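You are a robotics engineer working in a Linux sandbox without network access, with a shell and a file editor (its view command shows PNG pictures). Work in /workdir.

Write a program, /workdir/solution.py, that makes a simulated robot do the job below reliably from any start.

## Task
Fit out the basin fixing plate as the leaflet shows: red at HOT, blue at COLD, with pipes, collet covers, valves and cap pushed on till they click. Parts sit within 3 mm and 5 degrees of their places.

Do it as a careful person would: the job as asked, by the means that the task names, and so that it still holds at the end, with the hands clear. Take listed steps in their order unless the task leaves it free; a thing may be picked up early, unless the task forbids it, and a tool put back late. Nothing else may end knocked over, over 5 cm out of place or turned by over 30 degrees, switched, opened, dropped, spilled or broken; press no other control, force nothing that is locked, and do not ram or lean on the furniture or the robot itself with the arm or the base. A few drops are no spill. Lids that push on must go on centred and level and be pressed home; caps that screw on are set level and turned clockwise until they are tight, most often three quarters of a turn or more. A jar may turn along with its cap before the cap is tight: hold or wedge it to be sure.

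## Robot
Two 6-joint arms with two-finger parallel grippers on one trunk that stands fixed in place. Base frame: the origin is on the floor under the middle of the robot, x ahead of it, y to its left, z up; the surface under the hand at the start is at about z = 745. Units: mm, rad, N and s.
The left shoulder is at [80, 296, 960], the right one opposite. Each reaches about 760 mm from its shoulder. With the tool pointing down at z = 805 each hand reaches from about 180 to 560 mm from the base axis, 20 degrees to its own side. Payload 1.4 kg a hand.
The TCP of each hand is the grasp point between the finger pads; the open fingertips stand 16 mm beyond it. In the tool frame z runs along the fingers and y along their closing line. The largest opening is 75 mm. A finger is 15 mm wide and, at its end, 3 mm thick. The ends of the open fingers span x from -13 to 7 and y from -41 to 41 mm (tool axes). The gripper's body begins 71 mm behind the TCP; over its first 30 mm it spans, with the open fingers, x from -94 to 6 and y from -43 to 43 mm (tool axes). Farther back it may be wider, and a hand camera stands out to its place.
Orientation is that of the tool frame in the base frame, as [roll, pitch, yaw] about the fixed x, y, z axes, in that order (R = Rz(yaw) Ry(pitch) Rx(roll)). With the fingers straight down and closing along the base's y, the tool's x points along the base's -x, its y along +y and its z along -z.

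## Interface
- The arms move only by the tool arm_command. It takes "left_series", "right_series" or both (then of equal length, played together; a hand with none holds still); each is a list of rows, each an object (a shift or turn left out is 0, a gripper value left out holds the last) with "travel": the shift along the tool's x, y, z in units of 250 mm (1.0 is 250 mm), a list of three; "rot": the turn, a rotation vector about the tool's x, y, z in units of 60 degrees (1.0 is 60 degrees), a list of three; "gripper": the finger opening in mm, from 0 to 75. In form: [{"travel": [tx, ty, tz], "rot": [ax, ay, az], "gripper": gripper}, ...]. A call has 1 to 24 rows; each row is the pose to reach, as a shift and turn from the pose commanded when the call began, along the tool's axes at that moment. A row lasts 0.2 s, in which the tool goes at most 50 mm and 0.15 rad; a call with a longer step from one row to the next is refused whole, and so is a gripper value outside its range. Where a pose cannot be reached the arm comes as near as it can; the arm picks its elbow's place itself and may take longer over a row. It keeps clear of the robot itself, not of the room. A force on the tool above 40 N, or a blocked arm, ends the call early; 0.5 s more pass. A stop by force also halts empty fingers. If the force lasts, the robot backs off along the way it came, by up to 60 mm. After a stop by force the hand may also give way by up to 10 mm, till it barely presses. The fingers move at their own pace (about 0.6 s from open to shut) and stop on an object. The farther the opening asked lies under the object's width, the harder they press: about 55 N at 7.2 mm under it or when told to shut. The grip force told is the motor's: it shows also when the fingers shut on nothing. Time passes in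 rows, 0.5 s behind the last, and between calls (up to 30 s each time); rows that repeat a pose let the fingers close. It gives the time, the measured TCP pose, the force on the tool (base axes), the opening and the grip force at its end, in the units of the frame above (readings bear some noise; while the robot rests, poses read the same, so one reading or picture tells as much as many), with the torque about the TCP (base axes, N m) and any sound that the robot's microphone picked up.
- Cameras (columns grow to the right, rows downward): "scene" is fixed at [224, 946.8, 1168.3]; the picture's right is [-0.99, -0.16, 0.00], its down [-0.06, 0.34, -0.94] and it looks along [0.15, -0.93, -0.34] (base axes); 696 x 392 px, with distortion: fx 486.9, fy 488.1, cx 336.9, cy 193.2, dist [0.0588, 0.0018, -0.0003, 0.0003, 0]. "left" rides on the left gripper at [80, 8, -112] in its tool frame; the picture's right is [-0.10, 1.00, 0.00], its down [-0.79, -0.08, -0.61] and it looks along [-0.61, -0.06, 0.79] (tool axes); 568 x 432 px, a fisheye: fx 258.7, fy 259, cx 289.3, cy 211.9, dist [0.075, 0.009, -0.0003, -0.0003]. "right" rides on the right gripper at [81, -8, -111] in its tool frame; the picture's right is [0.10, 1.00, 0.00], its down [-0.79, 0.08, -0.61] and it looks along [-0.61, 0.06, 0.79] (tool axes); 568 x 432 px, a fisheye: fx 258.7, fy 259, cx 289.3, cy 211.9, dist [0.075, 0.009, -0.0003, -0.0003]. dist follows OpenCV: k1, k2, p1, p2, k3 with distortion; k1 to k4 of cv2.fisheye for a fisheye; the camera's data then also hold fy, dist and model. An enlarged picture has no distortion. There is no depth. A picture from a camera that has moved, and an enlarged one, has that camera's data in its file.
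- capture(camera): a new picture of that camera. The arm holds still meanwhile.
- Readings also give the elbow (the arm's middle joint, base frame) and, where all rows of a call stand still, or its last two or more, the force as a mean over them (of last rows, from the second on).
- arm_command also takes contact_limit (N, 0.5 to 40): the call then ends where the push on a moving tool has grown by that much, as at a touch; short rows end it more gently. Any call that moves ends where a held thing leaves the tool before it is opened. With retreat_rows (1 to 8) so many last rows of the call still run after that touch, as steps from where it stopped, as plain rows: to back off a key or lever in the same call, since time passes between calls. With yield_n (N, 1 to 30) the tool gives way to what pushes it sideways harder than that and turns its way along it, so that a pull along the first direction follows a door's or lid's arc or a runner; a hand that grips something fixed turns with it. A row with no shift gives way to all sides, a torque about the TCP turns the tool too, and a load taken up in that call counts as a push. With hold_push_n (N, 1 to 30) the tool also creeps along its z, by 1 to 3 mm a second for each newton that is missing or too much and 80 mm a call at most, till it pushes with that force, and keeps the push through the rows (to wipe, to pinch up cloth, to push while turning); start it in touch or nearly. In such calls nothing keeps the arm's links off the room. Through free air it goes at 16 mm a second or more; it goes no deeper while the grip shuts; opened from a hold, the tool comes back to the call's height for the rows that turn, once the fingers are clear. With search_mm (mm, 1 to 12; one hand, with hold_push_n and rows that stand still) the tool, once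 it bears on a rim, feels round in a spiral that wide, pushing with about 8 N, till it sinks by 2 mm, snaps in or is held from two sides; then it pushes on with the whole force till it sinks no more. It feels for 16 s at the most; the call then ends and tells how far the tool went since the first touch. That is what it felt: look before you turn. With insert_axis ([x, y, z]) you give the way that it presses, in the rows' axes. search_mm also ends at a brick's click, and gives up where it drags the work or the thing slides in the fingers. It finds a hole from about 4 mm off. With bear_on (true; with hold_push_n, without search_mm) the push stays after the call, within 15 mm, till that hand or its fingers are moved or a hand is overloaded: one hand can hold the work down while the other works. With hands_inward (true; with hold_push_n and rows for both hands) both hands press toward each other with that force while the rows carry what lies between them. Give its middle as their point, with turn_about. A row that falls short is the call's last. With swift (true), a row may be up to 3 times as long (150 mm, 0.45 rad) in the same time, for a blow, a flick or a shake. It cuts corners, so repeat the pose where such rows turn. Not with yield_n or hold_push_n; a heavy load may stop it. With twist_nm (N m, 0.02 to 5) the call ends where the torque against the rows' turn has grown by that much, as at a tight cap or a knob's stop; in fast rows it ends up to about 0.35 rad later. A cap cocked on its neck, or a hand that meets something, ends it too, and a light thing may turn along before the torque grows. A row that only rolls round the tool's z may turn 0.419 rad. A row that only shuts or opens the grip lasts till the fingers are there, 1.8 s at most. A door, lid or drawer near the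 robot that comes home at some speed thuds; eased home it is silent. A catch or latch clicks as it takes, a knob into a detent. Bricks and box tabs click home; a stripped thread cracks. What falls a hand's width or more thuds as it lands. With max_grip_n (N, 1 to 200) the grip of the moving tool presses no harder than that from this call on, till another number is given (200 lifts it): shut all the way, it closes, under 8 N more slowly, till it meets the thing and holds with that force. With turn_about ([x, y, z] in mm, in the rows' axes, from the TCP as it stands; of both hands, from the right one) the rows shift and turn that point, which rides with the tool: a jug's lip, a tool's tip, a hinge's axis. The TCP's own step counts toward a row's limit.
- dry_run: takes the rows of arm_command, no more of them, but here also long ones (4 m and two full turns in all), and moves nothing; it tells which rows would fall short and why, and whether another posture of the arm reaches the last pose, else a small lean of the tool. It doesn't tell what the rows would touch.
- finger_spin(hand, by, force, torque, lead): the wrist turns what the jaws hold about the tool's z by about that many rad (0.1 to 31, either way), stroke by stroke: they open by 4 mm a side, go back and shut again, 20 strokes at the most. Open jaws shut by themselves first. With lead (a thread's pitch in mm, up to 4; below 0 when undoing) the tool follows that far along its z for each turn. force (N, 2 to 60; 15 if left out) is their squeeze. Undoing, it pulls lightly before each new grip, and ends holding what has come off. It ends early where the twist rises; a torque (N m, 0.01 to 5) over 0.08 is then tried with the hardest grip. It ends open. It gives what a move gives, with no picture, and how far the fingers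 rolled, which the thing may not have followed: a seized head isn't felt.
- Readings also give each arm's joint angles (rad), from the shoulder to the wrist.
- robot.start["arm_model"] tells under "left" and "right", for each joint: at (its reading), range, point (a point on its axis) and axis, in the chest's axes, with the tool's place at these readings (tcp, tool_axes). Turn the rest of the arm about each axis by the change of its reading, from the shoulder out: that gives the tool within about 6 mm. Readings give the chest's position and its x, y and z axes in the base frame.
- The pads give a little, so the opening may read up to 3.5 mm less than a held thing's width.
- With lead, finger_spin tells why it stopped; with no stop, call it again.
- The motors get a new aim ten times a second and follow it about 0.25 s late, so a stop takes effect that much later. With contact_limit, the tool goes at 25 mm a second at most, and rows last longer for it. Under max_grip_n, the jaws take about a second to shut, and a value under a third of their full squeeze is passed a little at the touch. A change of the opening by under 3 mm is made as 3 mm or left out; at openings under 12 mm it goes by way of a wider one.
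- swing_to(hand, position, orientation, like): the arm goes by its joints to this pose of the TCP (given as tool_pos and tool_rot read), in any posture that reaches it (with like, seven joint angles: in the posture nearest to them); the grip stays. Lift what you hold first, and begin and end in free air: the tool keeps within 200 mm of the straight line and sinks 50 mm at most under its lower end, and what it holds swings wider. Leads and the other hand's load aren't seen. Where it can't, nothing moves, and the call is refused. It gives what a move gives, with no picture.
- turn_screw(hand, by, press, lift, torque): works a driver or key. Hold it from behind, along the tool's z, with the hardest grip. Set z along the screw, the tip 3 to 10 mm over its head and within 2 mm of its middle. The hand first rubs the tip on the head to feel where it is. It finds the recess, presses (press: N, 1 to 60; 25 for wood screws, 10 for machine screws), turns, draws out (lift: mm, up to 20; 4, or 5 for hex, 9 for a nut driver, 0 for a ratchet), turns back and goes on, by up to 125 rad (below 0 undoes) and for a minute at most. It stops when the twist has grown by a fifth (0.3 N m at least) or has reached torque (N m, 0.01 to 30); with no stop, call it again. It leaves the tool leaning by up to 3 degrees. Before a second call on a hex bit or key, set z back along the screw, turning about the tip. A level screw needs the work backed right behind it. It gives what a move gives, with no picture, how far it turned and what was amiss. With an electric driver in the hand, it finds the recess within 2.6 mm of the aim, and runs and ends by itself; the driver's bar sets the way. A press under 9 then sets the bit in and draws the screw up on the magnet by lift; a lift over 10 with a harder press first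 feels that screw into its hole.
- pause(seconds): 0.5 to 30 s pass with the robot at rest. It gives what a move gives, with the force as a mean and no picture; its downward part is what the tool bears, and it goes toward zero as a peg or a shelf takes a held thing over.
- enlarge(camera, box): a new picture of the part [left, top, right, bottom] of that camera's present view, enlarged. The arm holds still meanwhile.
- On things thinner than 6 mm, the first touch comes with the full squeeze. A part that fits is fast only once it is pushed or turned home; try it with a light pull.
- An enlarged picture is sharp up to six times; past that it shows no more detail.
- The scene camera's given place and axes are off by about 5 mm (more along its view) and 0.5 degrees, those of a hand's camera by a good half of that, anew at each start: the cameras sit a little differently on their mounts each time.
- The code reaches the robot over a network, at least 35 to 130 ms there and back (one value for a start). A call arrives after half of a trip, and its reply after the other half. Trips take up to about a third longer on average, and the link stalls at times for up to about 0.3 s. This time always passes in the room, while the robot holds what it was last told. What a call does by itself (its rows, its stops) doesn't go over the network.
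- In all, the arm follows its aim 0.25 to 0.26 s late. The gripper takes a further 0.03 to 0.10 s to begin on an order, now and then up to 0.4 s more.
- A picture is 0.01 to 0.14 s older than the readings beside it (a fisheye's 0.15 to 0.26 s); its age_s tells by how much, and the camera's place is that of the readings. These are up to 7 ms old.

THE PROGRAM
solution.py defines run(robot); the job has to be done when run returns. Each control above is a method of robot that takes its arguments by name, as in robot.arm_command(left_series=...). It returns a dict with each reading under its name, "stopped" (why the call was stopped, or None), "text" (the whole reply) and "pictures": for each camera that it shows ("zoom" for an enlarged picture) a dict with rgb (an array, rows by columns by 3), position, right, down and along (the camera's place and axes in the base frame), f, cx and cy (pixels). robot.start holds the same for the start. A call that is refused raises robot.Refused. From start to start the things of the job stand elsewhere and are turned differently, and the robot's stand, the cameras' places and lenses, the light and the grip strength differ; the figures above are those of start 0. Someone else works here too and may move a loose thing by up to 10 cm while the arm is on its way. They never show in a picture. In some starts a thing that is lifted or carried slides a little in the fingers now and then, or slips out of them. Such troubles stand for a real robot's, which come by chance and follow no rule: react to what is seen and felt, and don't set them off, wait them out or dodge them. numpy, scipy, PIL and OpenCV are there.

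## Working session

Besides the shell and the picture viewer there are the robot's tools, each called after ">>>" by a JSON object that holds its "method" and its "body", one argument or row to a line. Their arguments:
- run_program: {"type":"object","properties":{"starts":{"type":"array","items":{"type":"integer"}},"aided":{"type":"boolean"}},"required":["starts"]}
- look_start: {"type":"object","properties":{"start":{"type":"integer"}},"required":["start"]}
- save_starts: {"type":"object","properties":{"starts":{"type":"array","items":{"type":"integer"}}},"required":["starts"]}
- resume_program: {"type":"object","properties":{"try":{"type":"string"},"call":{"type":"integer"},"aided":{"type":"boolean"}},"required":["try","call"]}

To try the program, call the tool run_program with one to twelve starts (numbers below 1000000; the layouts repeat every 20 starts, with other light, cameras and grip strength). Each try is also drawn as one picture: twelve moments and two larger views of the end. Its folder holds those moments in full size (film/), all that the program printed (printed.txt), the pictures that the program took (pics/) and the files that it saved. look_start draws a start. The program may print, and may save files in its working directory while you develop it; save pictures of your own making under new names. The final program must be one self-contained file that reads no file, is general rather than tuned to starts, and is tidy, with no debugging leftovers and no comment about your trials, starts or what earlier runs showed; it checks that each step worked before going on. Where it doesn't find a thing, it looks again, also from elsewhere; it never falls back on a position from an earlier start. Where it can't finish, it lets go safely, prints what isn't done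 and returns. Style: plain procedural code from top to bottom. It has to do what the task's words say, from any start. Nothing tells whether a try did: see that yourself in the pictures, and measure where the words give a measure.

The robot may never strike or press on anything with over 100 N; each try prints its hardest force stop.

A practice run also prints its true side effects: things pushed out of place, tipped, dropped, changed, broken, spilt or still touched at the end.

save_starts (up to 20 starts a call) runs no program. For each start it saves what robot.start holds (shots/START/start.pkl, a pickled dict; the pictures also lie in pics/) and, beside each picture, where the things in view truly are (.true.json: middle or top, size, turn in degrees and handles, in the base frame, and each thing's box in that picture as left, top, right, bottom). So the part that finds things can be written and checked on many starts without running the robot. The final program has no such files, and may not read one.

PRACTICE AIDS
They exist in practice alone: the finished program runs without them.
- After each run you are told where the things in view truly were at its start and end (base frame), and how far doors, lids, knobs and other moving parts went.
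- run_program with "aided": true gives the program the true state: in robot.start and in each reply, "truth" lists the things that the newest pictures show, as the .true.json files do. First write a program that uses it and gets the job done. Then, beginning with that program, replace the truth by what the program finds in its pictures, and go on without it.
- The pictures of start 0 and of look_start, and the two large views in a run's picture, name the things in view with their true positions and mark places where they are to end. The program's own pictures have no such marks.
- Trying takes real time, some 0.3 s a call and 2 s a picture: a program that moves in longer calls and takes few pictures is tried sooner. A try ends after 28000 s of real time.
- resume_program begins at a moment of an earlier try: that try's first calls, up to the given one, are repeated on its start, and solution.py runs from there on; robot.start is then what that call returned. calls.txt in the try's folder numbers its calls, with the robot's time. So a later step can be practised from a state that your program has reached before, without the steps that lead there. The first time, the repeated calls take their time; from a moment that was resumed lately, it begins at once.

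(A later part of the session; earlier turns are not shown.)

>>> {"method": "run_program", "body": {
  "starts": [21,22,23,24,25,26,27,28,29,30,31,32]
}}

```text
start 21: the program ran to its end; ended at 100 s after 48 calls; force stops 0; side effects: none; picture: runs/013_start21/film.png
truly, at the start (base frame, mm): chrome pipe rose middle [512.0, 410.0, 763.0], turned -112.0 degrees; chrome pipe rose middle [305.0, -56.0, 751.0], turned 20.0 degrees; moisture board patch middle [590.0, 360.0, 779.0], turned -90.0 degrees; waste pipe collar middle [504.0, -352.0, 762.0], turned -77.0 degrees; hot tail pipe middle [480.0, 260.0, 807.0], turned -90.0 degrees; hot collet cover middle [286.0, -170.0, 750.0], turned -173.0 degrees; hot stop valve middle [328.0, 361.0, 759.0], turned 82.0 degrees; cold tail pipe middle [595.0, -120.0, 807.0], turned -90.0 degrees; cold collet cover middle [294.0, 114.0, 750.0], turned 73.0 degrees; cold stop valve middle [472.0, -291.0, 771.0], turned -119.0 degrees; waste tail pipe middle [580.0, -195.0, 802.0], turned -90.0 degrees; waste test cap middle [591.0, -318.0, 767.0], turned -85.0 degrees; basin fixing plate middle [530.0, 70.0, 798.0], turned -90.0 degrees; basin tails board middle [510.0, 70.0, 762.0], turned -90.0 degrees
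truly, at the end (base frame, mm): chrome pipe rose middle [512.0, 410.0, 763.0], turned -112.0 degrees; chrome pipe rose middle [305.0, -56.0, 751.0], turned 20.0 degrees; moisture board patch middle [590.0, 360.0, 779.0], turned -90.0 degrees; waste pipe collar middle [504.0, -352.0, 762.0], turned -77.0 degrees; hot tail pipe middle [480.0, 260.0, 807.0], turned -90.0 degrees; hot collet cover middle [286.0, -170.0, 750.0], turned -173.0 degrees; hot stop valve middle [328.0, 361.0, 759.0], turned 82.0 degrees; cold tail pipe middle [595.0, -120.0, 807.0], turned -90.0 degrees; cold collet cover middle [294.0, 114.0, 750.0], turned 73.0 degrees; cold stop valve middle [472.0, -291.0, 771.0], turned -119.0 degrees; waste tail pipe middle [580.0, -195.0, 802.0], turned -90.0 degrees; waste test cap middle [591.0, -318.0, 767.0], turned -85.0 degrees

start 22: the program ran to its end; ended at 100 s after 48 calls; force stops 0; side effects: none; picture: runs/013_start22/film.png
truly, at the start (base frame, mm): chrome pipe rose middle [534.0, 402.0, 763.0], turned 146.0 degrees; chrome pipe rose middle [339.0, 4.0, 751.0], turned 158.0 degrees; moisture board patch middle [640.0, 310.0, 779.0], turned -90.0 degrees; waste pipe collar middle [516.0, -173.0, 762.0], turned -83.0 degrees; hot tail pipe middle [530.0, 210.0, 807.0], turned -90.0 degrees; hot collet cover middle [421.0, -204.0, 762.0], turned -97.0 degrees; hot stop valve middle [392.0, 301.0, 759.0], turned -151.0 degrees; cold tail pipe middle [645.0, -170.0, 807.0], turned -90.0 degrees; cold collet cover middle [321.0, 162.0, 750.0], turned 113.0 degrees; cold stop valve middle [534.0, -315.0, 788.0], turned -90.0 degrees; waste tail pipe middle [630.0, -245.0, 802.0], turned -90.0 degrees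; waste test cap middle [602.0, -321.0, 767.0], turned 120.0 degrees; basin tails board middle [560.0, 20.0, 762.0], turned -90.0 degrees; basin fixing plate middle [580.0, 20.0, 798.0], turned -90.0 degrees
truly, at the end (base frame, mm): chrome pipe rose middle [534.0, 402.0, 763.0], turned 146.0 degrees; chrome pipe rose middle [339.0, 4.0, 751.0], turned 158.0 degrees; moisture board patch middle [640.0, 310.0, 779.0], turned -90.0 degrees; waste pipe collar middle [516.0, -173.0, 762.0], turned -83.0 degrees; hot tail pipe middle [530.0, 210.0, 807.0], turned -90.0 degrees; hot collet cover middle [421.0, -204.0, 762.0], turned -97.0 degrees; hot stop valve middle [392.0, 301.0, 759.0], turned -151.0 degrees; cold tail pipe middle [645.0, -170.0, 807.0], turned -90.0 degrees; cold collet cover middle [321.0, 162.0, 750.0], turned 113.0 degrees; cold stop valve middle [534.0, -315.0, 788.0], turned -90.0 degrees; waste tail pipe middle [630.0, -245.0, 802.0], turned -90.0 degrees; waste test cap middle [602.0, -321.0, 767.0], turned 120.0 degrees

start 23: the program ran to its end; ended at 101 s after 48 calls; force stops 0; side effects: none; picture: runs/013_start23/film.png
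truly, at the start (base frame, mm): chrome pipe rose middle [454.0, 275.0, 763.0], turned 65.0 degrees; chrome pipe rose middle [396.0, -166.0, 763.0], turned 75.0 degrees; moisture board patch middle [590.0, 260.0, 779.0], turned -90.0 degrees; waste pipe collar middle [542.0, -227.0, 762.0], turned -5.0 degrees; hot tail pipe middle [480.0, 160.0, 807.0], turned -90.0 degrees; hot collet cover middle [382.0, -344.0, 762.0], turned 36.0 degrees; hot stop valve middle [316.0, 244.0, 759.0], turned 94.0 degrees; cold tail pipe middle [595.0, -220.0, 807.0], turned -90.0 degrees; cold collet cover middle [338.0, 56.0, 750.0], turned 178.0 degrees; cold stop valve middle [490.0, -400.0, 771.0], turned 98.0 degrees; waste tail pipe middle [605.0, -330.0, 773.0], turned 46.0 degrees; waste test cap middle [614.0, -394.0, 767.0], turned -155.0 degrees; basin fixing plate middle [530.0, -30.0, 798.0], turned -90.0 degrees; basin tails board middle [510.0, -30.0, 762.0], turned -90.0 degrees
truly, at the end (base frame, mm): chrome pipe rose middle [454.0, 275.0, 763.0], turned 65.0 degrees; chrome pipe rose middle [396.0, -166.0, 763.0], turned 75.0 degrees; moisture board patch middle [590.0, 260.0, 779.0], turned -90.0 degrees; waste pipe collar middle [542.0, -227.0, 762.0], turned -5.0 degrees; hot tail pipe middle [480.0, 160.0, 807.0], turned -90.0 degrees; hot collet cover middle [382.0, -344.0, 762.0], turned 36.0 degrees; hot stop valve middle [316.0, 244.0, 759.0], turned 94.0 degrees; cold tail pipe middle [595.0, -220.0, 807.0], turned -90.0 degrees; cold collet cover middle [338.0, 56.0, 750.0], turned 178.0 degrees; cold stop valve middle [490.0, -400.0, 771.0], turned 98.0 degrees; waste tail pipe middle [605.0, -330.0, 773.0], turned 46.0 degrees; waste test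 cap middle [614.0, -394.0, 767.0], turned -155.0 degrees

start 24: the program ran to its end; ended at 105 s after 48 calls; force stops 0; side effects: none; picture: runs/013_start24/film.png
truly, at the start (base frame, mm): chrome pipe rose middle [504.0, 352.0, 763.0], turned -163.0 degrees; chrome pipe rose middle [327.0, 28.0, 751.0], turned 166.0 degrees; moisture board patch middle [640.0, 310.0, 779.0], turned -90.0 degrees; waste pipe collar middle [449.0, -181.0, 762.0], turned 122.0 degrees; hot tail pipe middle [530.0, 210.0, 807.0], turned -90.0 degrees; hot collet cover middle [474.0, -298.0, 762.0], turned 141.0 degrees; hot stop valve middle [420.0, 263.0, 769.0], turned -134.0 degrees; cold tail pipe middle [645.0, -170.0, 807.0], turned -90.0 degrees; cold collet cover middle [336.0, 113.0, 750.0], turned 170.0 degrees; cold stop valve middle [534.0, -315.0, 788.0], turned -90.0 degrees; waste tail pipe middle [670.0, -281.0, 773.0], turned -80.0 degrees; waste test cap middle [615.0, -351.0, 767.0], turned -50.0 degrees; basin tails board middle [560.0, 20.0, 762.0], turned -90.0 degrees; basin fixing plate middle [580.0, 20.0, 798.0], turned -90.0 degrees
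truly, at the end (base frame, mm): chrome pipe rose middle [504.0, 352.0, 763.0], turned -163.0 degrees; chrome pipe rose middle [327.0, 28.0, 751.0], turned 166.0 degrees; moisture board patch middle [640.0, 310.0, 779.0], turned -90.0 degrees; waste pipe collar middle [449.0, -181.0, 762.0], turned 122.0 degrees; hot tail pipe middle [530.0, 210.0, 807.0], turned -90.0 degrees; hot collet cover middle [474.0, -298.0, 762.0], turned 141.0 degrees; hot stop valve middle [420.0, 263.0, 769.0], turned -134.0 degrees; cold tail pipe middle [645.0, -170.0, 807.0], turned -90.0 degrees; cold collet cover middle [336.0, 113.0, 750.0], turned 170.0 degrees; cold stop valve middle [534.0, -315.0, 788.0], turned -90.0 degrees; waste tail pipe middle [670.0, -281.0, 773.0], turned -80.0 degrees; waste test cap middle [615.0, -351.0, 767.0], turned -50.0 degrees

start 25: the program ran to its end; ended at 102 s after 48 calls; force stops 0; side effects: none; picture: runs/013_start25/film.png
truly, at the start (base frame, mm): chrome pipe rose middle [502.0, 301.0, 763.0], turned 2.0 degrees; chrome pipe rose middle [336.0, 15.0, 751.0], turned 62.0 degrees; moisture board patch middle [640.0, 260.0, 779.0], turned -90.0 degrees; waste pipe collar middle [525.0, -215.0, 762.0], turned -104.0 degrees; hot tail pipe middle [530.0, 160.0, 807.0], turned -90.0 degrees; hot collet cover middle [334.0, -335.0, 750.0], turned -57.0 degrees; hot stop valve middle [391.0, 240.0, 759.0], turned -11.0 degrees; cold tail pipe middle [645.0, -220.0, 807.0], turned -90.0 degrees; cold collet cover middle [414.0, 124.0, 758.0], turned 128.0 degrees; cold stop valve middle [532.0, -480.0, 766.0], turned -91.0 degrees; waste tail pipe middle [630.0, -295.0, 802.0], turned -90.0 degrees;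 waste test cap middle [607.0, -367.0, 767.0], turned 100.0 degrees; basin tails board middle [560.0, -30.0, 762.0], turned -90.0 degrees; basin fixing plate middle [580.0, -30.0, 798.0], turned -90.0 degrees
truly, at the end (base frame, mm): chrome pipe rose middle [502.0, 301.0, 763.0], turned 2.0 degrees; chrome pipe rose middle [336.0, 15.0, 751.0], turned 62.0 degrees; moisture board patch middle [640.0, 260.0, 779.0], turned -90.0 degrees; waste pipe collar middle [525.0, -215.0, 762.0], turned -104.0 degrees; hot tail pipe middle [530.0, 160.0, 807.0], turned -90.0 degrees; hot collet cover middle [334.0, -335.0, 750.0], turned -57.0 degrees; hot stop valve middle [391.0, 240.0, 759.0], turned -11.0 degrees; cold tail pipe middle [645.0, -220.0, 807.0], turned -90.0 degrees; cold collet cover middle [414.0, 124.0, 758.0], turned 128.0 degrees; cold stop valve middle [532.0, -480.0, 766.0], turned -91.0 degrees; waste tail pipe middle [630.0, -295.0, 802.0], turned -90.0 degrees; waste test cap middle [607.0, -367.0, 767.0], turned 100.0 degrees

start 26: the program ran to its end; ended at 100 s after 48 calls; force stops 0; side effects: none; picture: runs/013_start26/film.png
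truly, at the start (base frame, mm): chrome pipe rose middle [524.0, 361.0, 763.0], turned 26.0 degrees; chrome pipe rose middle [447.0, -66.0, 763.0], turned 44.0 degrees; moisture board patch middle [640.0, 310.0, 779.0], turned -90.0 degrees; waste pipe collar middle [549.0, -192.0, 762.0], turned -8.0 degrees; hot tail pipe middle [530.0, 210.0, 807.0], turned -90.0 degrees; hot collet cover middle [458.0, -219.0, 762.0], turned -146.0 degrees; hot stop valve middle [378.0, 249.0, 759.0], turned 169.0 degrees; cold tail pipe middle [645.0, -170.0, 807.0], turned -90.0 degrees; cold collet cover middle [462.0, 174.0, 762.0], turned -93.0 degrees; cold stop valve middle [569.0, -379.0, 771.0], turned -7.0 degrees; waste tail pipe middle [649.0, -213.0, 773.0], turned 60.0 degrees; waste test cap middle [663.0, -306.0, 767.0], turned -170.0 degrees; basin tails board middle [560.0, 20.0, 762.0], turned -90.0 degrees; basin fixing plate middle [580.0, 20.0, 798.0], turned -90.0 degrees
truly, at the end (base frame, mm): chrome pipe rose middle [524.0, 361.0, 763.0], turned 26.0 degrees; chrome pipe rose middle [447.0, -66.0, 763.0], turned 44.0 degrees; moisture board patch middle [640.0, 310.0, 779.0], turned -90.0 degrees; waste pipe collar middle [549.0, -192.0, 762.0], turned -8.0 degrees; hot tail pipe middle [530.0, 210.0, 807.0], turned -90.0 degrees; hot collet cover middle [458.0, -219.0, 762.0], turned -146.0 degrees; hot stop valve middle [378.0, 249.0, 759.0], turned 169.0 degrees; cold tail pipe middle [645.0, -170.0, 807.0], turned -90.0 degrees; cold collet cover middle [462.0, 174.0, 762.0], turned -93.0 degrees; cold stop valve middle [569.0, -379.0, 771.0], turned -7.0 degrees; waste tail pipe middle [649.0, -213.0, 773.0], turned 60.0 degrees; waste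 test cap middle [663.0, -306.0, 767.0], turned -170.0 degrees

start 27: the program ran to its end; ended at 103 s after 48 calls; force stops 0; side effects: none; picture: runs/013_start27/film.png
truly, at the start (base frame, mm): chrome pipe rose middle [455.0, 277.0, 763.0], turned 75.0 degrees; chrome pipe rose middle [324.0, -100.0, 751.0], turned 22.0 degrees; moisture board patch middle [590.0, 310.0, 779.0], turned -90.0 degrees; waste pipe collar middle [507.0, -171.0, 762.0], turned 85.0 degrees; hot tail pipe middle [480.0, 210.0, 807.0], turned -90.0 degrees; hot collet cover middle [389.0, -286.0, 762.0], turned -149.0 degrees; hot stop valve middle [338.0, 330.0, 762.0], turned 85.0 degrees; cold tail pipe middle [595.0, -170.0, 807.0], turned -90.0 degrees; cold collet cover middle [278.0, 158.0, 750.0], turned -97.0 degrees; cold stop valve middle [477.0, -382.0, 771.0], turned -13.0 degrees; waste tail pipe middle [620.0, -251.0, 773.0], turned 175.0 degrees; waste test cap middle [620.0, -318.0, 767.0], turned -15.0 degrees; basin fixing plate middle [530.0, 20.0, 798.0], turned -90.0 degrees; basin tails board middle [510.0, 20.0, 762.0], turned -90.0 degrees
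truly, at the end (base frame, mm): chrome pipe rose middle [455.0, 277.0, 763.0], turned 75.0 degrees; chrome pipe rose middle [324.0, -100.0, 751.0], turned 22.0 degrees; moisture board patch middle [590.0, 310.0, 779.0], turned -90.0 degrees; waste pipe collar middle [507.0, -171.0, 762.0], turned 85.0 degrees; hot tail pipe middle [480.0, 210.0, 807.0], turned -90.0 degrees; hot collet cover middle [389.0, -286.0, 762.0], turned -149.0 degrees; hot stop valve middle [338.0, 330.0, 762.0], turned 85.0 degrees; cold tail pipe middle [595.0, -170.0, 807.0], turned -90.0 degrees; cold collet cover middle [278.0, 158.0, 750.0], turned -97.0 degrees; cold stop valve middle [477.0, -382.0, 771.0], turned -13.0 degrees; waste tail pipe middle [620.0, -251.0, 773.0], turned 175.0 degrees; waste test cap middle [620.0, -318.0, 767.0], turned -15.0 degrees
    ~~~~~~^^^^^^^
  File "solution.py", line 921, in survey
    return views, set_work_frame(views, points, find_plate(views))
                  ~~~~~~~~~~~~~~^^^^^^^^^^^^^^^^^^^^^^^^^^^^^^^^^^
  File "solution.py", line 893, in set_work_frame
    board = fit_pose(BOARD, plate, views, [(PLATE, plate)], hold=level_with(points))[0]
            ~~~~~~~~^^^^^^^^^^^^^^^^^^^^^^^^^^^^^^^^^^^^^^^^^^^^^^^^^^^^^^^^^^^^^^^^
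  File "solution.py", line 415, in fit_pose
    middle = apply(T, body["middle"])
  File "solution.py", line 44, in apply
    return np.asarray(points, float) @ T[:3, :3].T + T[:3, 3]
                                       ~^^^^^^^^
TypeError: 'NoneType' object is not subscriptable

start 28: the program ran to its end; ended at 100 s after 48 calls; force stops 0; side effects: none; picture: runs/013_start28/film.png
truly, at the start (base frame, mm): chrome pipe rose middle [470.0, 503.0, 763.0], turned -56.0 degrees; chrome pipe rose middle [355.0, -46.0, 758.0], turned 96.0 degrees; moisture board patch middle [590.0, 410.0, 779.0], turned -90.0 degrees; waste pipe collar middle [467.0, -286.0, 762.0], turned 92.0 degrees; hot tail pipe middle [480.0, 310.0, 807.0], turned -90.0 degrees; hot collet cover middle [432.0, -112.0, 762.0], turned 121.0 degrees; hot stop valve middle [403.0, 365.0, 771.0], turned 28.0 degrees; cold tail pipe middle [595.0, -70.0, 807.0], turned -90.0 degrees; cold collet cover middle [281.0, 183.0, 750.0], turned 167.0 degrees; cold stop valve middle [484.0, -215.0, 788.0], turned -90.0 degrees; waste tail pipe middle [550.0, -195.0, 773.0], turned -153.0 degrees; waste test cap middle [573.0, -300.0, 767.0], turned -150.0 degrees; basin fixing plate middle [530.0, 120.0, 798.0], turned -90.0 degrees; basin tails board middle [510.0, 120.0, 762.0], turned -90.0 degrees
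truly, at the end (base frame, mm): chrome pipe rose middle [470.0, 503.0, 763.0], turned -56.0 degrees; chrome pipe rose middle [355.0, -46.0, 758.0], turned 96.0 degrees; moisture board patch middle [590.0, 410.0, 779.0], turned -90.0 degrees; waste pipe collar middle [467.0, -286.0, 762.0], turned 92.0 degrees; hot tail pipe middle [480.0, 310.0, 807.0], turned -90.0 degrees; hot collet cover middle [432.0, -112.0, 762.0], turned 121.0 degrees; hot stop valve middle [403.0, 365.0, 771.0], turned 28.0 degrees; cold tail pipe middle [595.0, -70.0, 807.0], turned -90.0 degrees; cold collet cover middle [281.0, 183.0, 750.0], turned 167.0 degrees; cold stop valve middle [484.0, -215.0, 788.0], turned -90.0 degrees; waste tail pipe middle [550.0, -195.0, 773.0], turned -153.0 degrees; waste test cap middle [573.0, -300.0, 767.0], turned -150.0 degrees

start 29: the program ran to its end; ended at 103 s after 49 calls; force stops 0; side effects: none; picture: runs/013_start29/film.png
truly, at the start (base frame, mm): chrome pipe rose middle [448.0, 286.0, 763.0], turned 127.0 degrees; chrome pipe rose middle [394.0, -165.0, 763.0], turned -91.0 degrees; moisture board patch middle [590.0, 260.0, 779.0], turned -90.0 degrees; waste pipe collar middle [581.0, -458.0, 762.0], turned -100.0 degrees; hot tail pipe middle [480.0, 160.0, 807.0], turned -90.0 degrees; hot collet cover middle [458.0, -270.0, 762.0], turned 64.0 degrees; hot stop valve middle [343.0, 284.0, 759.0], turned 56.0 degrees; cold tail pipe middle [595.0, -220.0, 807.0], turned -90.0 degrees; cold collet cover middle [297.0, 89.0, 750.0], turned -133.0 degrees; cold stop valve middle [483.0, -344.0, 772.0], turned 16.0 degrees; waste tail pipe middle [613.0, -315.0, 773.0], turned 116.0 degrees; waste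 test cap middle [551.0, -352.0, 767.0], turned -9.0 degrees; basin fixing plate middle [530.0, -30.0, 798.0], turned -90.0 degrees; basin tails board middle [510.0, -30.0, 762.0], turned -90.0 degrees
truly, at the end (base frame, mm): chrome pipe rose middle [448.0, 286.0, 763.0], turned 127.0 degrees; chrome pipe rose middle [394.0, -165.0, 763.0], turned -91.0 degrees; moisture board patch middle [590.0, 260.0, 779.0], turned -90.0 degrees; waste pipe collar middle [581.0, -458.0, 762.0], turned -100.0 degrees; hot tail pipe middle [480.0, 160.0, 807.0], turned -90.0 degrees; hot collet cover middle [458.0, -270.0, 762.0], turned 64.0 degrees; hot stop valve middle [343.0, 284.0, 759.0], turned 56.0 degrees; cold tail pipe middle [595.0, -220.0, 807.0], turned -90.0 degrees; cold collet cover middle [297.0, 89.0, 750.0], turned -133.0 degrees; cold stop valve middle [483.0, -344.0, 772.0], turned 16.0 degrees; waste tail pipe middle [613.0, -315.0, 773.0], turned 116.0 degrees; waste test cap middle [551.0, -352.0, 767.0], turned -9.0 degrees

start 30: the program ran to its end; ended at 100 s after 48 calls; force stops 0; side effects: none; picture: runs/013_start30/film.png
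truly, at the start (base frame, mm): chrome pipe rose middle [452.0, 322.0, 763.0], turned 114.0 degrees; chrome pipe rose middle [254.0, -28.0, 751.0], turned 138.0 degrees; moisture board patch middle [590.0, 260.0, 779.0], turned -90.0 degrees; waste pipe collar middle [564.0, -342.0, 762.0], turned 176.0 degrees; hot tail pipe middle [480.0, 160.0, 807.0], turned -90.0 degrees; hot collet cover middle [316.0, -255.0, 750.0], turned -138.0 degrees; hot stop valve middle [378.0, 266.0, 770.0], turned -141.0 degrees; cold tail pipe middle [595.0, -220.0, 807.0], turned -90.0 degrees; cold collet cover middle [277.0, 69.0, 750.0], turned -112.0 degrees; cold stop valve middle [510.0, -399.0, 771.0], turned -43.0 degrees; waste tail pipe middle [557.0, -249.0, 773.0], turned -97.0 degrees; waste test cap middle [596.0, -420.0, 767.0], turned -36.0 degrees; basin fixing plate middle [530.0, -30.0, 798.0], turned -90.0 degrees; basin tails board middle [510.0, -30.0, 762.0], turned -90.0 degrees
truly, at the end (base frame, mm): chrome pipe rose middle [452.0, 322.0, 763.0], turned 114.0 degrees; chrome pipe rose middle [254.0, -28.0, 751.0], turned 138.0 degrees; moisture board patch middle [590.0, 260.0, 779.0], turned -90.0 degrees; waste pipe collar middle [564.0, -342.0, 762.0], turned 176.0 degrees; hot tail pipe middle [480.0, 160.0, 807.0], turned -90.0 degrees; hot collet cover middle [316.0, -255.0, 750.0], turned -138.0 degrees; hot stop valve middle [378.0, 266.0, 770.0], turned -141.0 degrees; cold tail pipe middle [595.0, -220.0, 807.0], turned -90.0 degrees; cold collet cover middle [277.0, 69.0, 750.0], turned -112.0 degrees; cold stop valve middle [510.0, -399.0, 771.0], turned -43.0 degrees; waste tail pipe middle [557.0, -249.0, 773.0], turned -97.0 degrees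; waste test cap middle [596.0, -420.0, 767.0], turned -36.0 degrees

start 31: the program ran to its end; ended at 103 s after 48 calls; force stops 0; side effects: none; picture: runs/013_start31/film.png
truly, at the start (base frame, mm): chrome pipe rose middle [482.0, 348.0, 763.0], turned 68.0 degrees; chrome pipe rose middle [278.0, -8.0, 751.0], turned 5.0 degrees; moisture board patch middle [590.0, 260.0, 779.0], turned -90.0 degrees; waste pipe collar middle [488.0, -355.0, 762.0], turned 129.0 degrees; hot tail pipe middle [480.0, 160.0, 807.0], turned -90.0 degrees; hot collet cover middle [360.0, -255.0, 757.0], turned 152.0 degrees; hot stop valve middle [297.0, 257.0, 759.0], turned 124.0 degrees; cold tail pipe middle [595.0, -220.0, 807.0], turned -90.0 degrees; cold collet cover middle [381.0, 174.0, 762.0], turned 100.0 degrees; cold stop valve middle [478.0, -438.0, 771.0], turned 136.0 degrees; waste tail pipe middle [580.0, -295.0, 802.0], turned -90.0 degrees; waste test cap middle [574.0, -437.0, 767.0], turned -144.0 degrees; basin fixing plate middle [530.0, -30.0, 798.0], turned -90.0 degrees; basin tails board middle [510.0, -30.0, 762.0], turned -90.0 degrees
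truly, at the end (base frame, mm): chrome pipe rose middle [482.0, 348.0, 763.0], turned 68.0 degrees; chrome pipe rose middle [278.0, -8.0, 751.0], turned 5.0 degrees; moisture board patch middle [590.0, 260.0, 779.0], turned -90.0 degrees; waste pipe collar middle [488.0, -355.0, 762.0], turned 129.0 degrees; hot tail pipe middle [480.0, 160.0, 807.0], turned -90.0 degrees; hot collet cover middle [360.0, -255.0, 757.0], turned 152.0 degrees; hot stop valve middle [297.0, 257.0, 759.0], turned 124.0 degrees; cold tail pipe middle [595.0, -220.0, 807.0], turned -90.0 degrees; cold collet cover middle [381.0, 174.0, 762.0], turned 100.0 degrees; cold stop valve middle [478.0, -438.0, 771.0], turned 136.0 degrees; waste tail pipe middle [580.0, -295.0, 802.0], turned -90.0 degrees; waste test cap middle [574.0, -437.0, 767.0], turned -144.0 degrees

start 32: the program ran to its end; ended at 101 s after 48 calls; force stops 0; side effects: none; picture: runs/013_start32/film.png
truly, at the start (base frame, mm): chrome pipe rose middle [499.0, 370.0, 763.0], turned -116.0 degrees; chrome pipe rose middle [308.0, -91.0, 751.0], turned -17.0 degrees; moisture board patch middle [590.0, 310.0, 779.0], turned -90.0 degrees; waste pipe collar middle [534.0, -187.0, 762.0], turned -134.0 degrees; hot tail pipe middle [480.0, 210.0, 807.0], turned -90.0 degrees; hot collet cover middle [363.0, -293.0, 758.0], turned 95.0 degrees; hot stop valve middle [306.0, 314.0, 759.0], turned 108.0 degrees; cold tail pipe middle [595.0, -170.0, 807.0], turned -90.0 degrees; cold collet cover middle [377.0, 205.0, 762.0], turned -5.0 degrees; cold stop valve middle [471.0, -402.0, 770.0], turned -141.0 degrees; waste tail pipe middle [607.0, -303.0, 773.0], turned 40.0 degrees; waste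 test cap middle [616.0, -416.0, 767.0], turned 72.0 degrees; basin fixing plate middle [530.0, 20.0, 798.0], turned -90.0 degrees; basin tails board middle [510.0, 20.0, 762.0], turned -90.0 degrees
truly, at the end (base frame, mm): chrome pipe rose middle [499.0, 370.0, 763.0], turned -116.0 degrees; chrome pipe rose middle [308.0, -91.0, 751.0], turned -17.0 degrees; moisture board patch middle [590.0, 310.0, 779.0], turned -90.0 degrees; waste pipe collar middle [534.0, -187.0, 762.0], turned -134.0 degrees; hot tail pipe middle [480.0, 210.0, 807.0], turned -90.0 degrees; hot collet cover middle [363.0, -293.0, 758.0], turned 95.0 degrees; hot stop valve middle [306.0, 314.0, 759.0], turned 108.0 degrees; cold tail pipe middle [595.0, -170.0, 807.0], turned -90.0 degrees; cold collet cover middle [377.0, 205.0, 762.0], turned -5.0 degrees; cold stop valve middle [471.0, -402.0, 770.0], turned -141.0 degrees; waste tail pipe middle [607.0, -303.0, 773.0], turned 40.0 degrees; waste test cap middle [616.0, -416.0, 767.0], turned 72.0 degrees
```

```bash
cd /workdir; for d in runs/013_*; do echo $d $(grep -h 'misfit\|plate\|Error' $d/log.txt | cut -d']' -f2- | tr '\n' ' ' | cut -c1-200); done
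```

```text
runs/013_start21 misfit 0.21 plate 0.07 0.6 [528. 61.9 752.8] [-0.2 1. -1.1] board [528.4 61.9 752.1] [-0.1 0.9 -1. ] plate [-0.1 0.1 0. ] [-0. 0. -0.1]
runs/013_start22 misfit 0.17 plate 0.01 0.6 [574.4 10. 748.7] [-0.1 1.6 -1.3] board [575.1 9.9 748.1] [-0.1 1.3 -1.2] plate [-0.1 0.2 0. ] [-0. 0. -0.]
runs/013_start23 misfit 0.21 plate 0.04 0.59 [532.6 -10.9 754.6] [0. 0.9 2.1] board [532.8 -11.1 754.2] [0.1 0.5 2.1] plate [0.2 0.2 0. ] [-0. 0. -0.1]
runs/013_start24 misfit 0.16 plate 0.04 0.61 [585.6 9.5 754.5] [-0.1 0.8 -1.2] board [586.2 9.5 753.9] [-0.1 0.5 -1.1] plate [0. 0.1 0. ] [-0. 0. -0.1]
runs/013_start25 misfit 0.37 plate 0.03 0.54 [572.4 -3.4 750.2] [0.1 1.5 2.9] board [572.8 -3.5 749.8] [0.2 1.1 3. ] plate [0.2 0.1 0. ] [-0. 0. -0.]
runs/013_start26 misfit 0.22 plate 0.07 0.63 [576.3 15.8 749.3] [-0.1 1.4 -0.2] board [576.8 15.6 748.9] [-0.1 1. -0.1] plate [0. 0.2 0. ] [-0. 0. -0.1]
runs/013_start27 misfit 0.19 plate 0.03 0.11 [ 459.1 -323.3 759.8] [ 1.2 -1. 29.6] return views, set_work_frame(views, points, find_plate(views)) , hold=level_with(points))[0] TypeError: 'NoneType' object is n
runs/013_start28 misfit 0.18 plate 0.05 0.59 [523.5 117.1 752.4] [ 0. 1.2 -0.8] board [523.6 117. 751.7] [-0. 1. -0.8] plate [0.3 0. 0. ] [-0. 0. -0.1]
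runs/013_start29 misfit 0.5 plate 0.08 0.59 [529.3 -38.3 751.6] [ 0. 1.3 -1.1] board [529.7 -38.5 750.9] [ 0. 1.1 -1. ] plate [-0.1 0.2 0. ] [ 0. 0. -0.1]
runs/013_start30 misfit 0.21 plate 0.11 0.61 [514.3 -25.3 755.5] [-0. 1.2 0.3] board [514.6 -25.6 754.7] [-0. 1. 0.4] plate [0.2 0.3 0. ] [ 0. 0. -0.1]
runs/013_start31 misfit 0.21 plate 0.1 0.62 [515.4 -36.9 752.6] [-0.1 1.1 -0.7] board [515.7 -37. 752.2] [-0. 0.9 -0.6] plate [0.1 0.1 0. ] [-0. 0. -0.1]
runs/013_start32 misfit 0.2 plate 0.14 0.61 [530.2 34.4 752.2] [0.2 1.3 1.5] board [530.5 34. 751.7] [0.2 1. 1.5] plate [0.2 0.4 0. ] [-0. 0. -0.]
```

```bash
cd /workdir && ls -la . dev dev/src && wc -l dev/src/*
```

```text
.:
total 104
drwxr-xr-x  7 agent agent  4096 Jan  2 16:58 .
drwxr-xr-x 22 root  root   4096 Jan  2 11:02 ..
drwxr-xr-x  3 agent agent  4096 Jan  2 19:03 dev
drwxr-xr-x  2 agent agent  4096 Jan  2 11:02 pics
drwxr-xr-x 31 agent agent  4096 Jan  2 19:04 runs
drwxr-xr-x 22 agent agent  4096 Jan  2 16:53 shots
-rw-r--r--  1 agent agent 47906 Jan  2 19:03 solution.py
drwxr-xr-x  3 agent agent  4096 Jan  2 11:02 start0
-rw-r--r--  1 agent agent 21575 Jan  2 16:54 truth_all.txt

dev:
total 148
drwxr-xr-x 3 agent agent 4096 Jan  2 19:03 .
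drwxr-xr-x 7 agent agent 4096 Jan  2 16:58 ..
-rwxr-xr-x 1 agent agent  158 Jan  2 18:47 b.sh
-rw-r--r-- 1 agent agent 4300 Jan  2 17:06 ba.py
-rw-r--r-- 1 agent agent 1228 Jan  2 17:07 ba2.py
-rw-r--r-- 1 agent agent 2949 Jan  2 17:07 ba3.py
-rw-r--r-- 1 agent agent 2557 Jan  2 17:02 base.py
-rw-r--r-- 1 agent agent  698 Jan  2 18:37 build.py
-rw-r--r-- 1 agent agent 1121 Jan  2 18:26 c1.py
-rw-r--r-- 1 agent agent  406 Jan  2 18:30 c2.py
-rw-r--r-- 1 agent agent  710 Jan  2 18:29 c3.py
-rw-r--r-- 1 agent agent 1059 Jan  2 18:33 c4.py
-rw-r--r-- 1 agent agent  715 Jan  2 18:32 c4a.py
-rw-r--r-- 1 agent agent 1213 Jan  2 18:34 c5.py
-rw-r--r-- 1 agent agent 1108 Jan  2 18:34 c6.py
-rw-r--r-- 1 agent agent  582 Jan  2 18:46 c7.py
-rw-r--r-- 1 agent agent  726 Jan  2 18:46 c8.py
-rw-r--r-- 1 agent agent 3943 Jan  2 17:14 dims1.py
-rw-r--r-- 1 agent agent 1536 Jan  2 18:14 dims2.py
-rw-r--r-- 1 agent agent 3714 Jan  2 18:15 dims3.py
-rw-r--r-- 1 agent agent 2749 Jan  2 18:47 harness.py
-rw-r--r-- 1 agent agent 1934 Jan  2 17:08 kin.py
-rw-r--r-- 1 agent agent  782 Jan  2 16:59 kin0.py
-rw-r--r-- 1 agent agent 1771 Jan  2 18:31 lib.py
-rw-r--r-- 1 agent agent  510 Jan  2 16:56 mont.py
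-rw-r--r-- 1 agent agent 1499 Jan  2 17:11 ortho.py
-rw-r--r-- 1 agent agent 1151 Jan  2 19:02 p1.py
-rw-r--r-- 1 agent agent  602 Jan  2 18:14 scenecams.pkl
drwxr-xr-x 2 agent agent 4096 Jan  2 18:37 src
-rw-r--r-- 1 agent agent 1387 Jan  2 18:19 t_cal.py
-rw-r--r-- 1 agent agent  899 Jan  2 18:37 t_settle.py
-rw-r--r-- 1 agent agent  185 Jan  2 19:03 t_survey.py
-rw-r--r-- 1 agent agent  713 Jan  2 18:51 vm.py
-rw-r--r-- 1 agent agent 1903 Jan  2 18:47 x1.py
-rw-r--r-- 1 agent agent 1362 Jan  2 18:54 x2.py
-rw-r--r-- 1 agent agent  773 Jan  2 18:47 x_common.py

dev/src:
total 72
drwxr-xr-x 2 agent agent  4096 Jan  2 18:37 .
drwxr-xr-x 3 agent agent  4096 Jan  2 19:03 ..
-rw-r--r-- 1 agent agent   359 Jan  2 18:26 00_head.py
-rw-r--r-- 1 agent agent  1984 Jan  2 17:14 10_poses.py
-rw-r--r-- 1 agent agent  6308 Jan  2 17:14 20_mesh.py
-rw-r--r-- 1 agent agent  5267 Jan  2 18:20 30_models.py
-rw-r--r-- 1 agent agent  6483 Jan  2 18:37 40_fit.py
-rw-r--r-- 1 agent agent 12101 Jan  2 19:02 50_arm.py
-rw-r--r-- 1 agent agent  6503 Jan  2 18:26 55_calibrate.py
-rw-r--r-- 1 agent agent  4772 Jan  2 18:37 60_find.py
-rw-r--r-- 1 agent agent  1204 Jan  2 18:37 70_survey.py
   11 dev/src/00_head.py
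   75 dev/src/10_poses.py
  121 dev/src/20_mesh.py
  107 dev/src/30_models.py
  127 dev/src/40_fit.py
  248 dev/src/50_arm.py
  117 dev/src/55_calibrate.py
   91 dev/src/60_find.py
   24 dev/src/70_survey.py
  921 total
```

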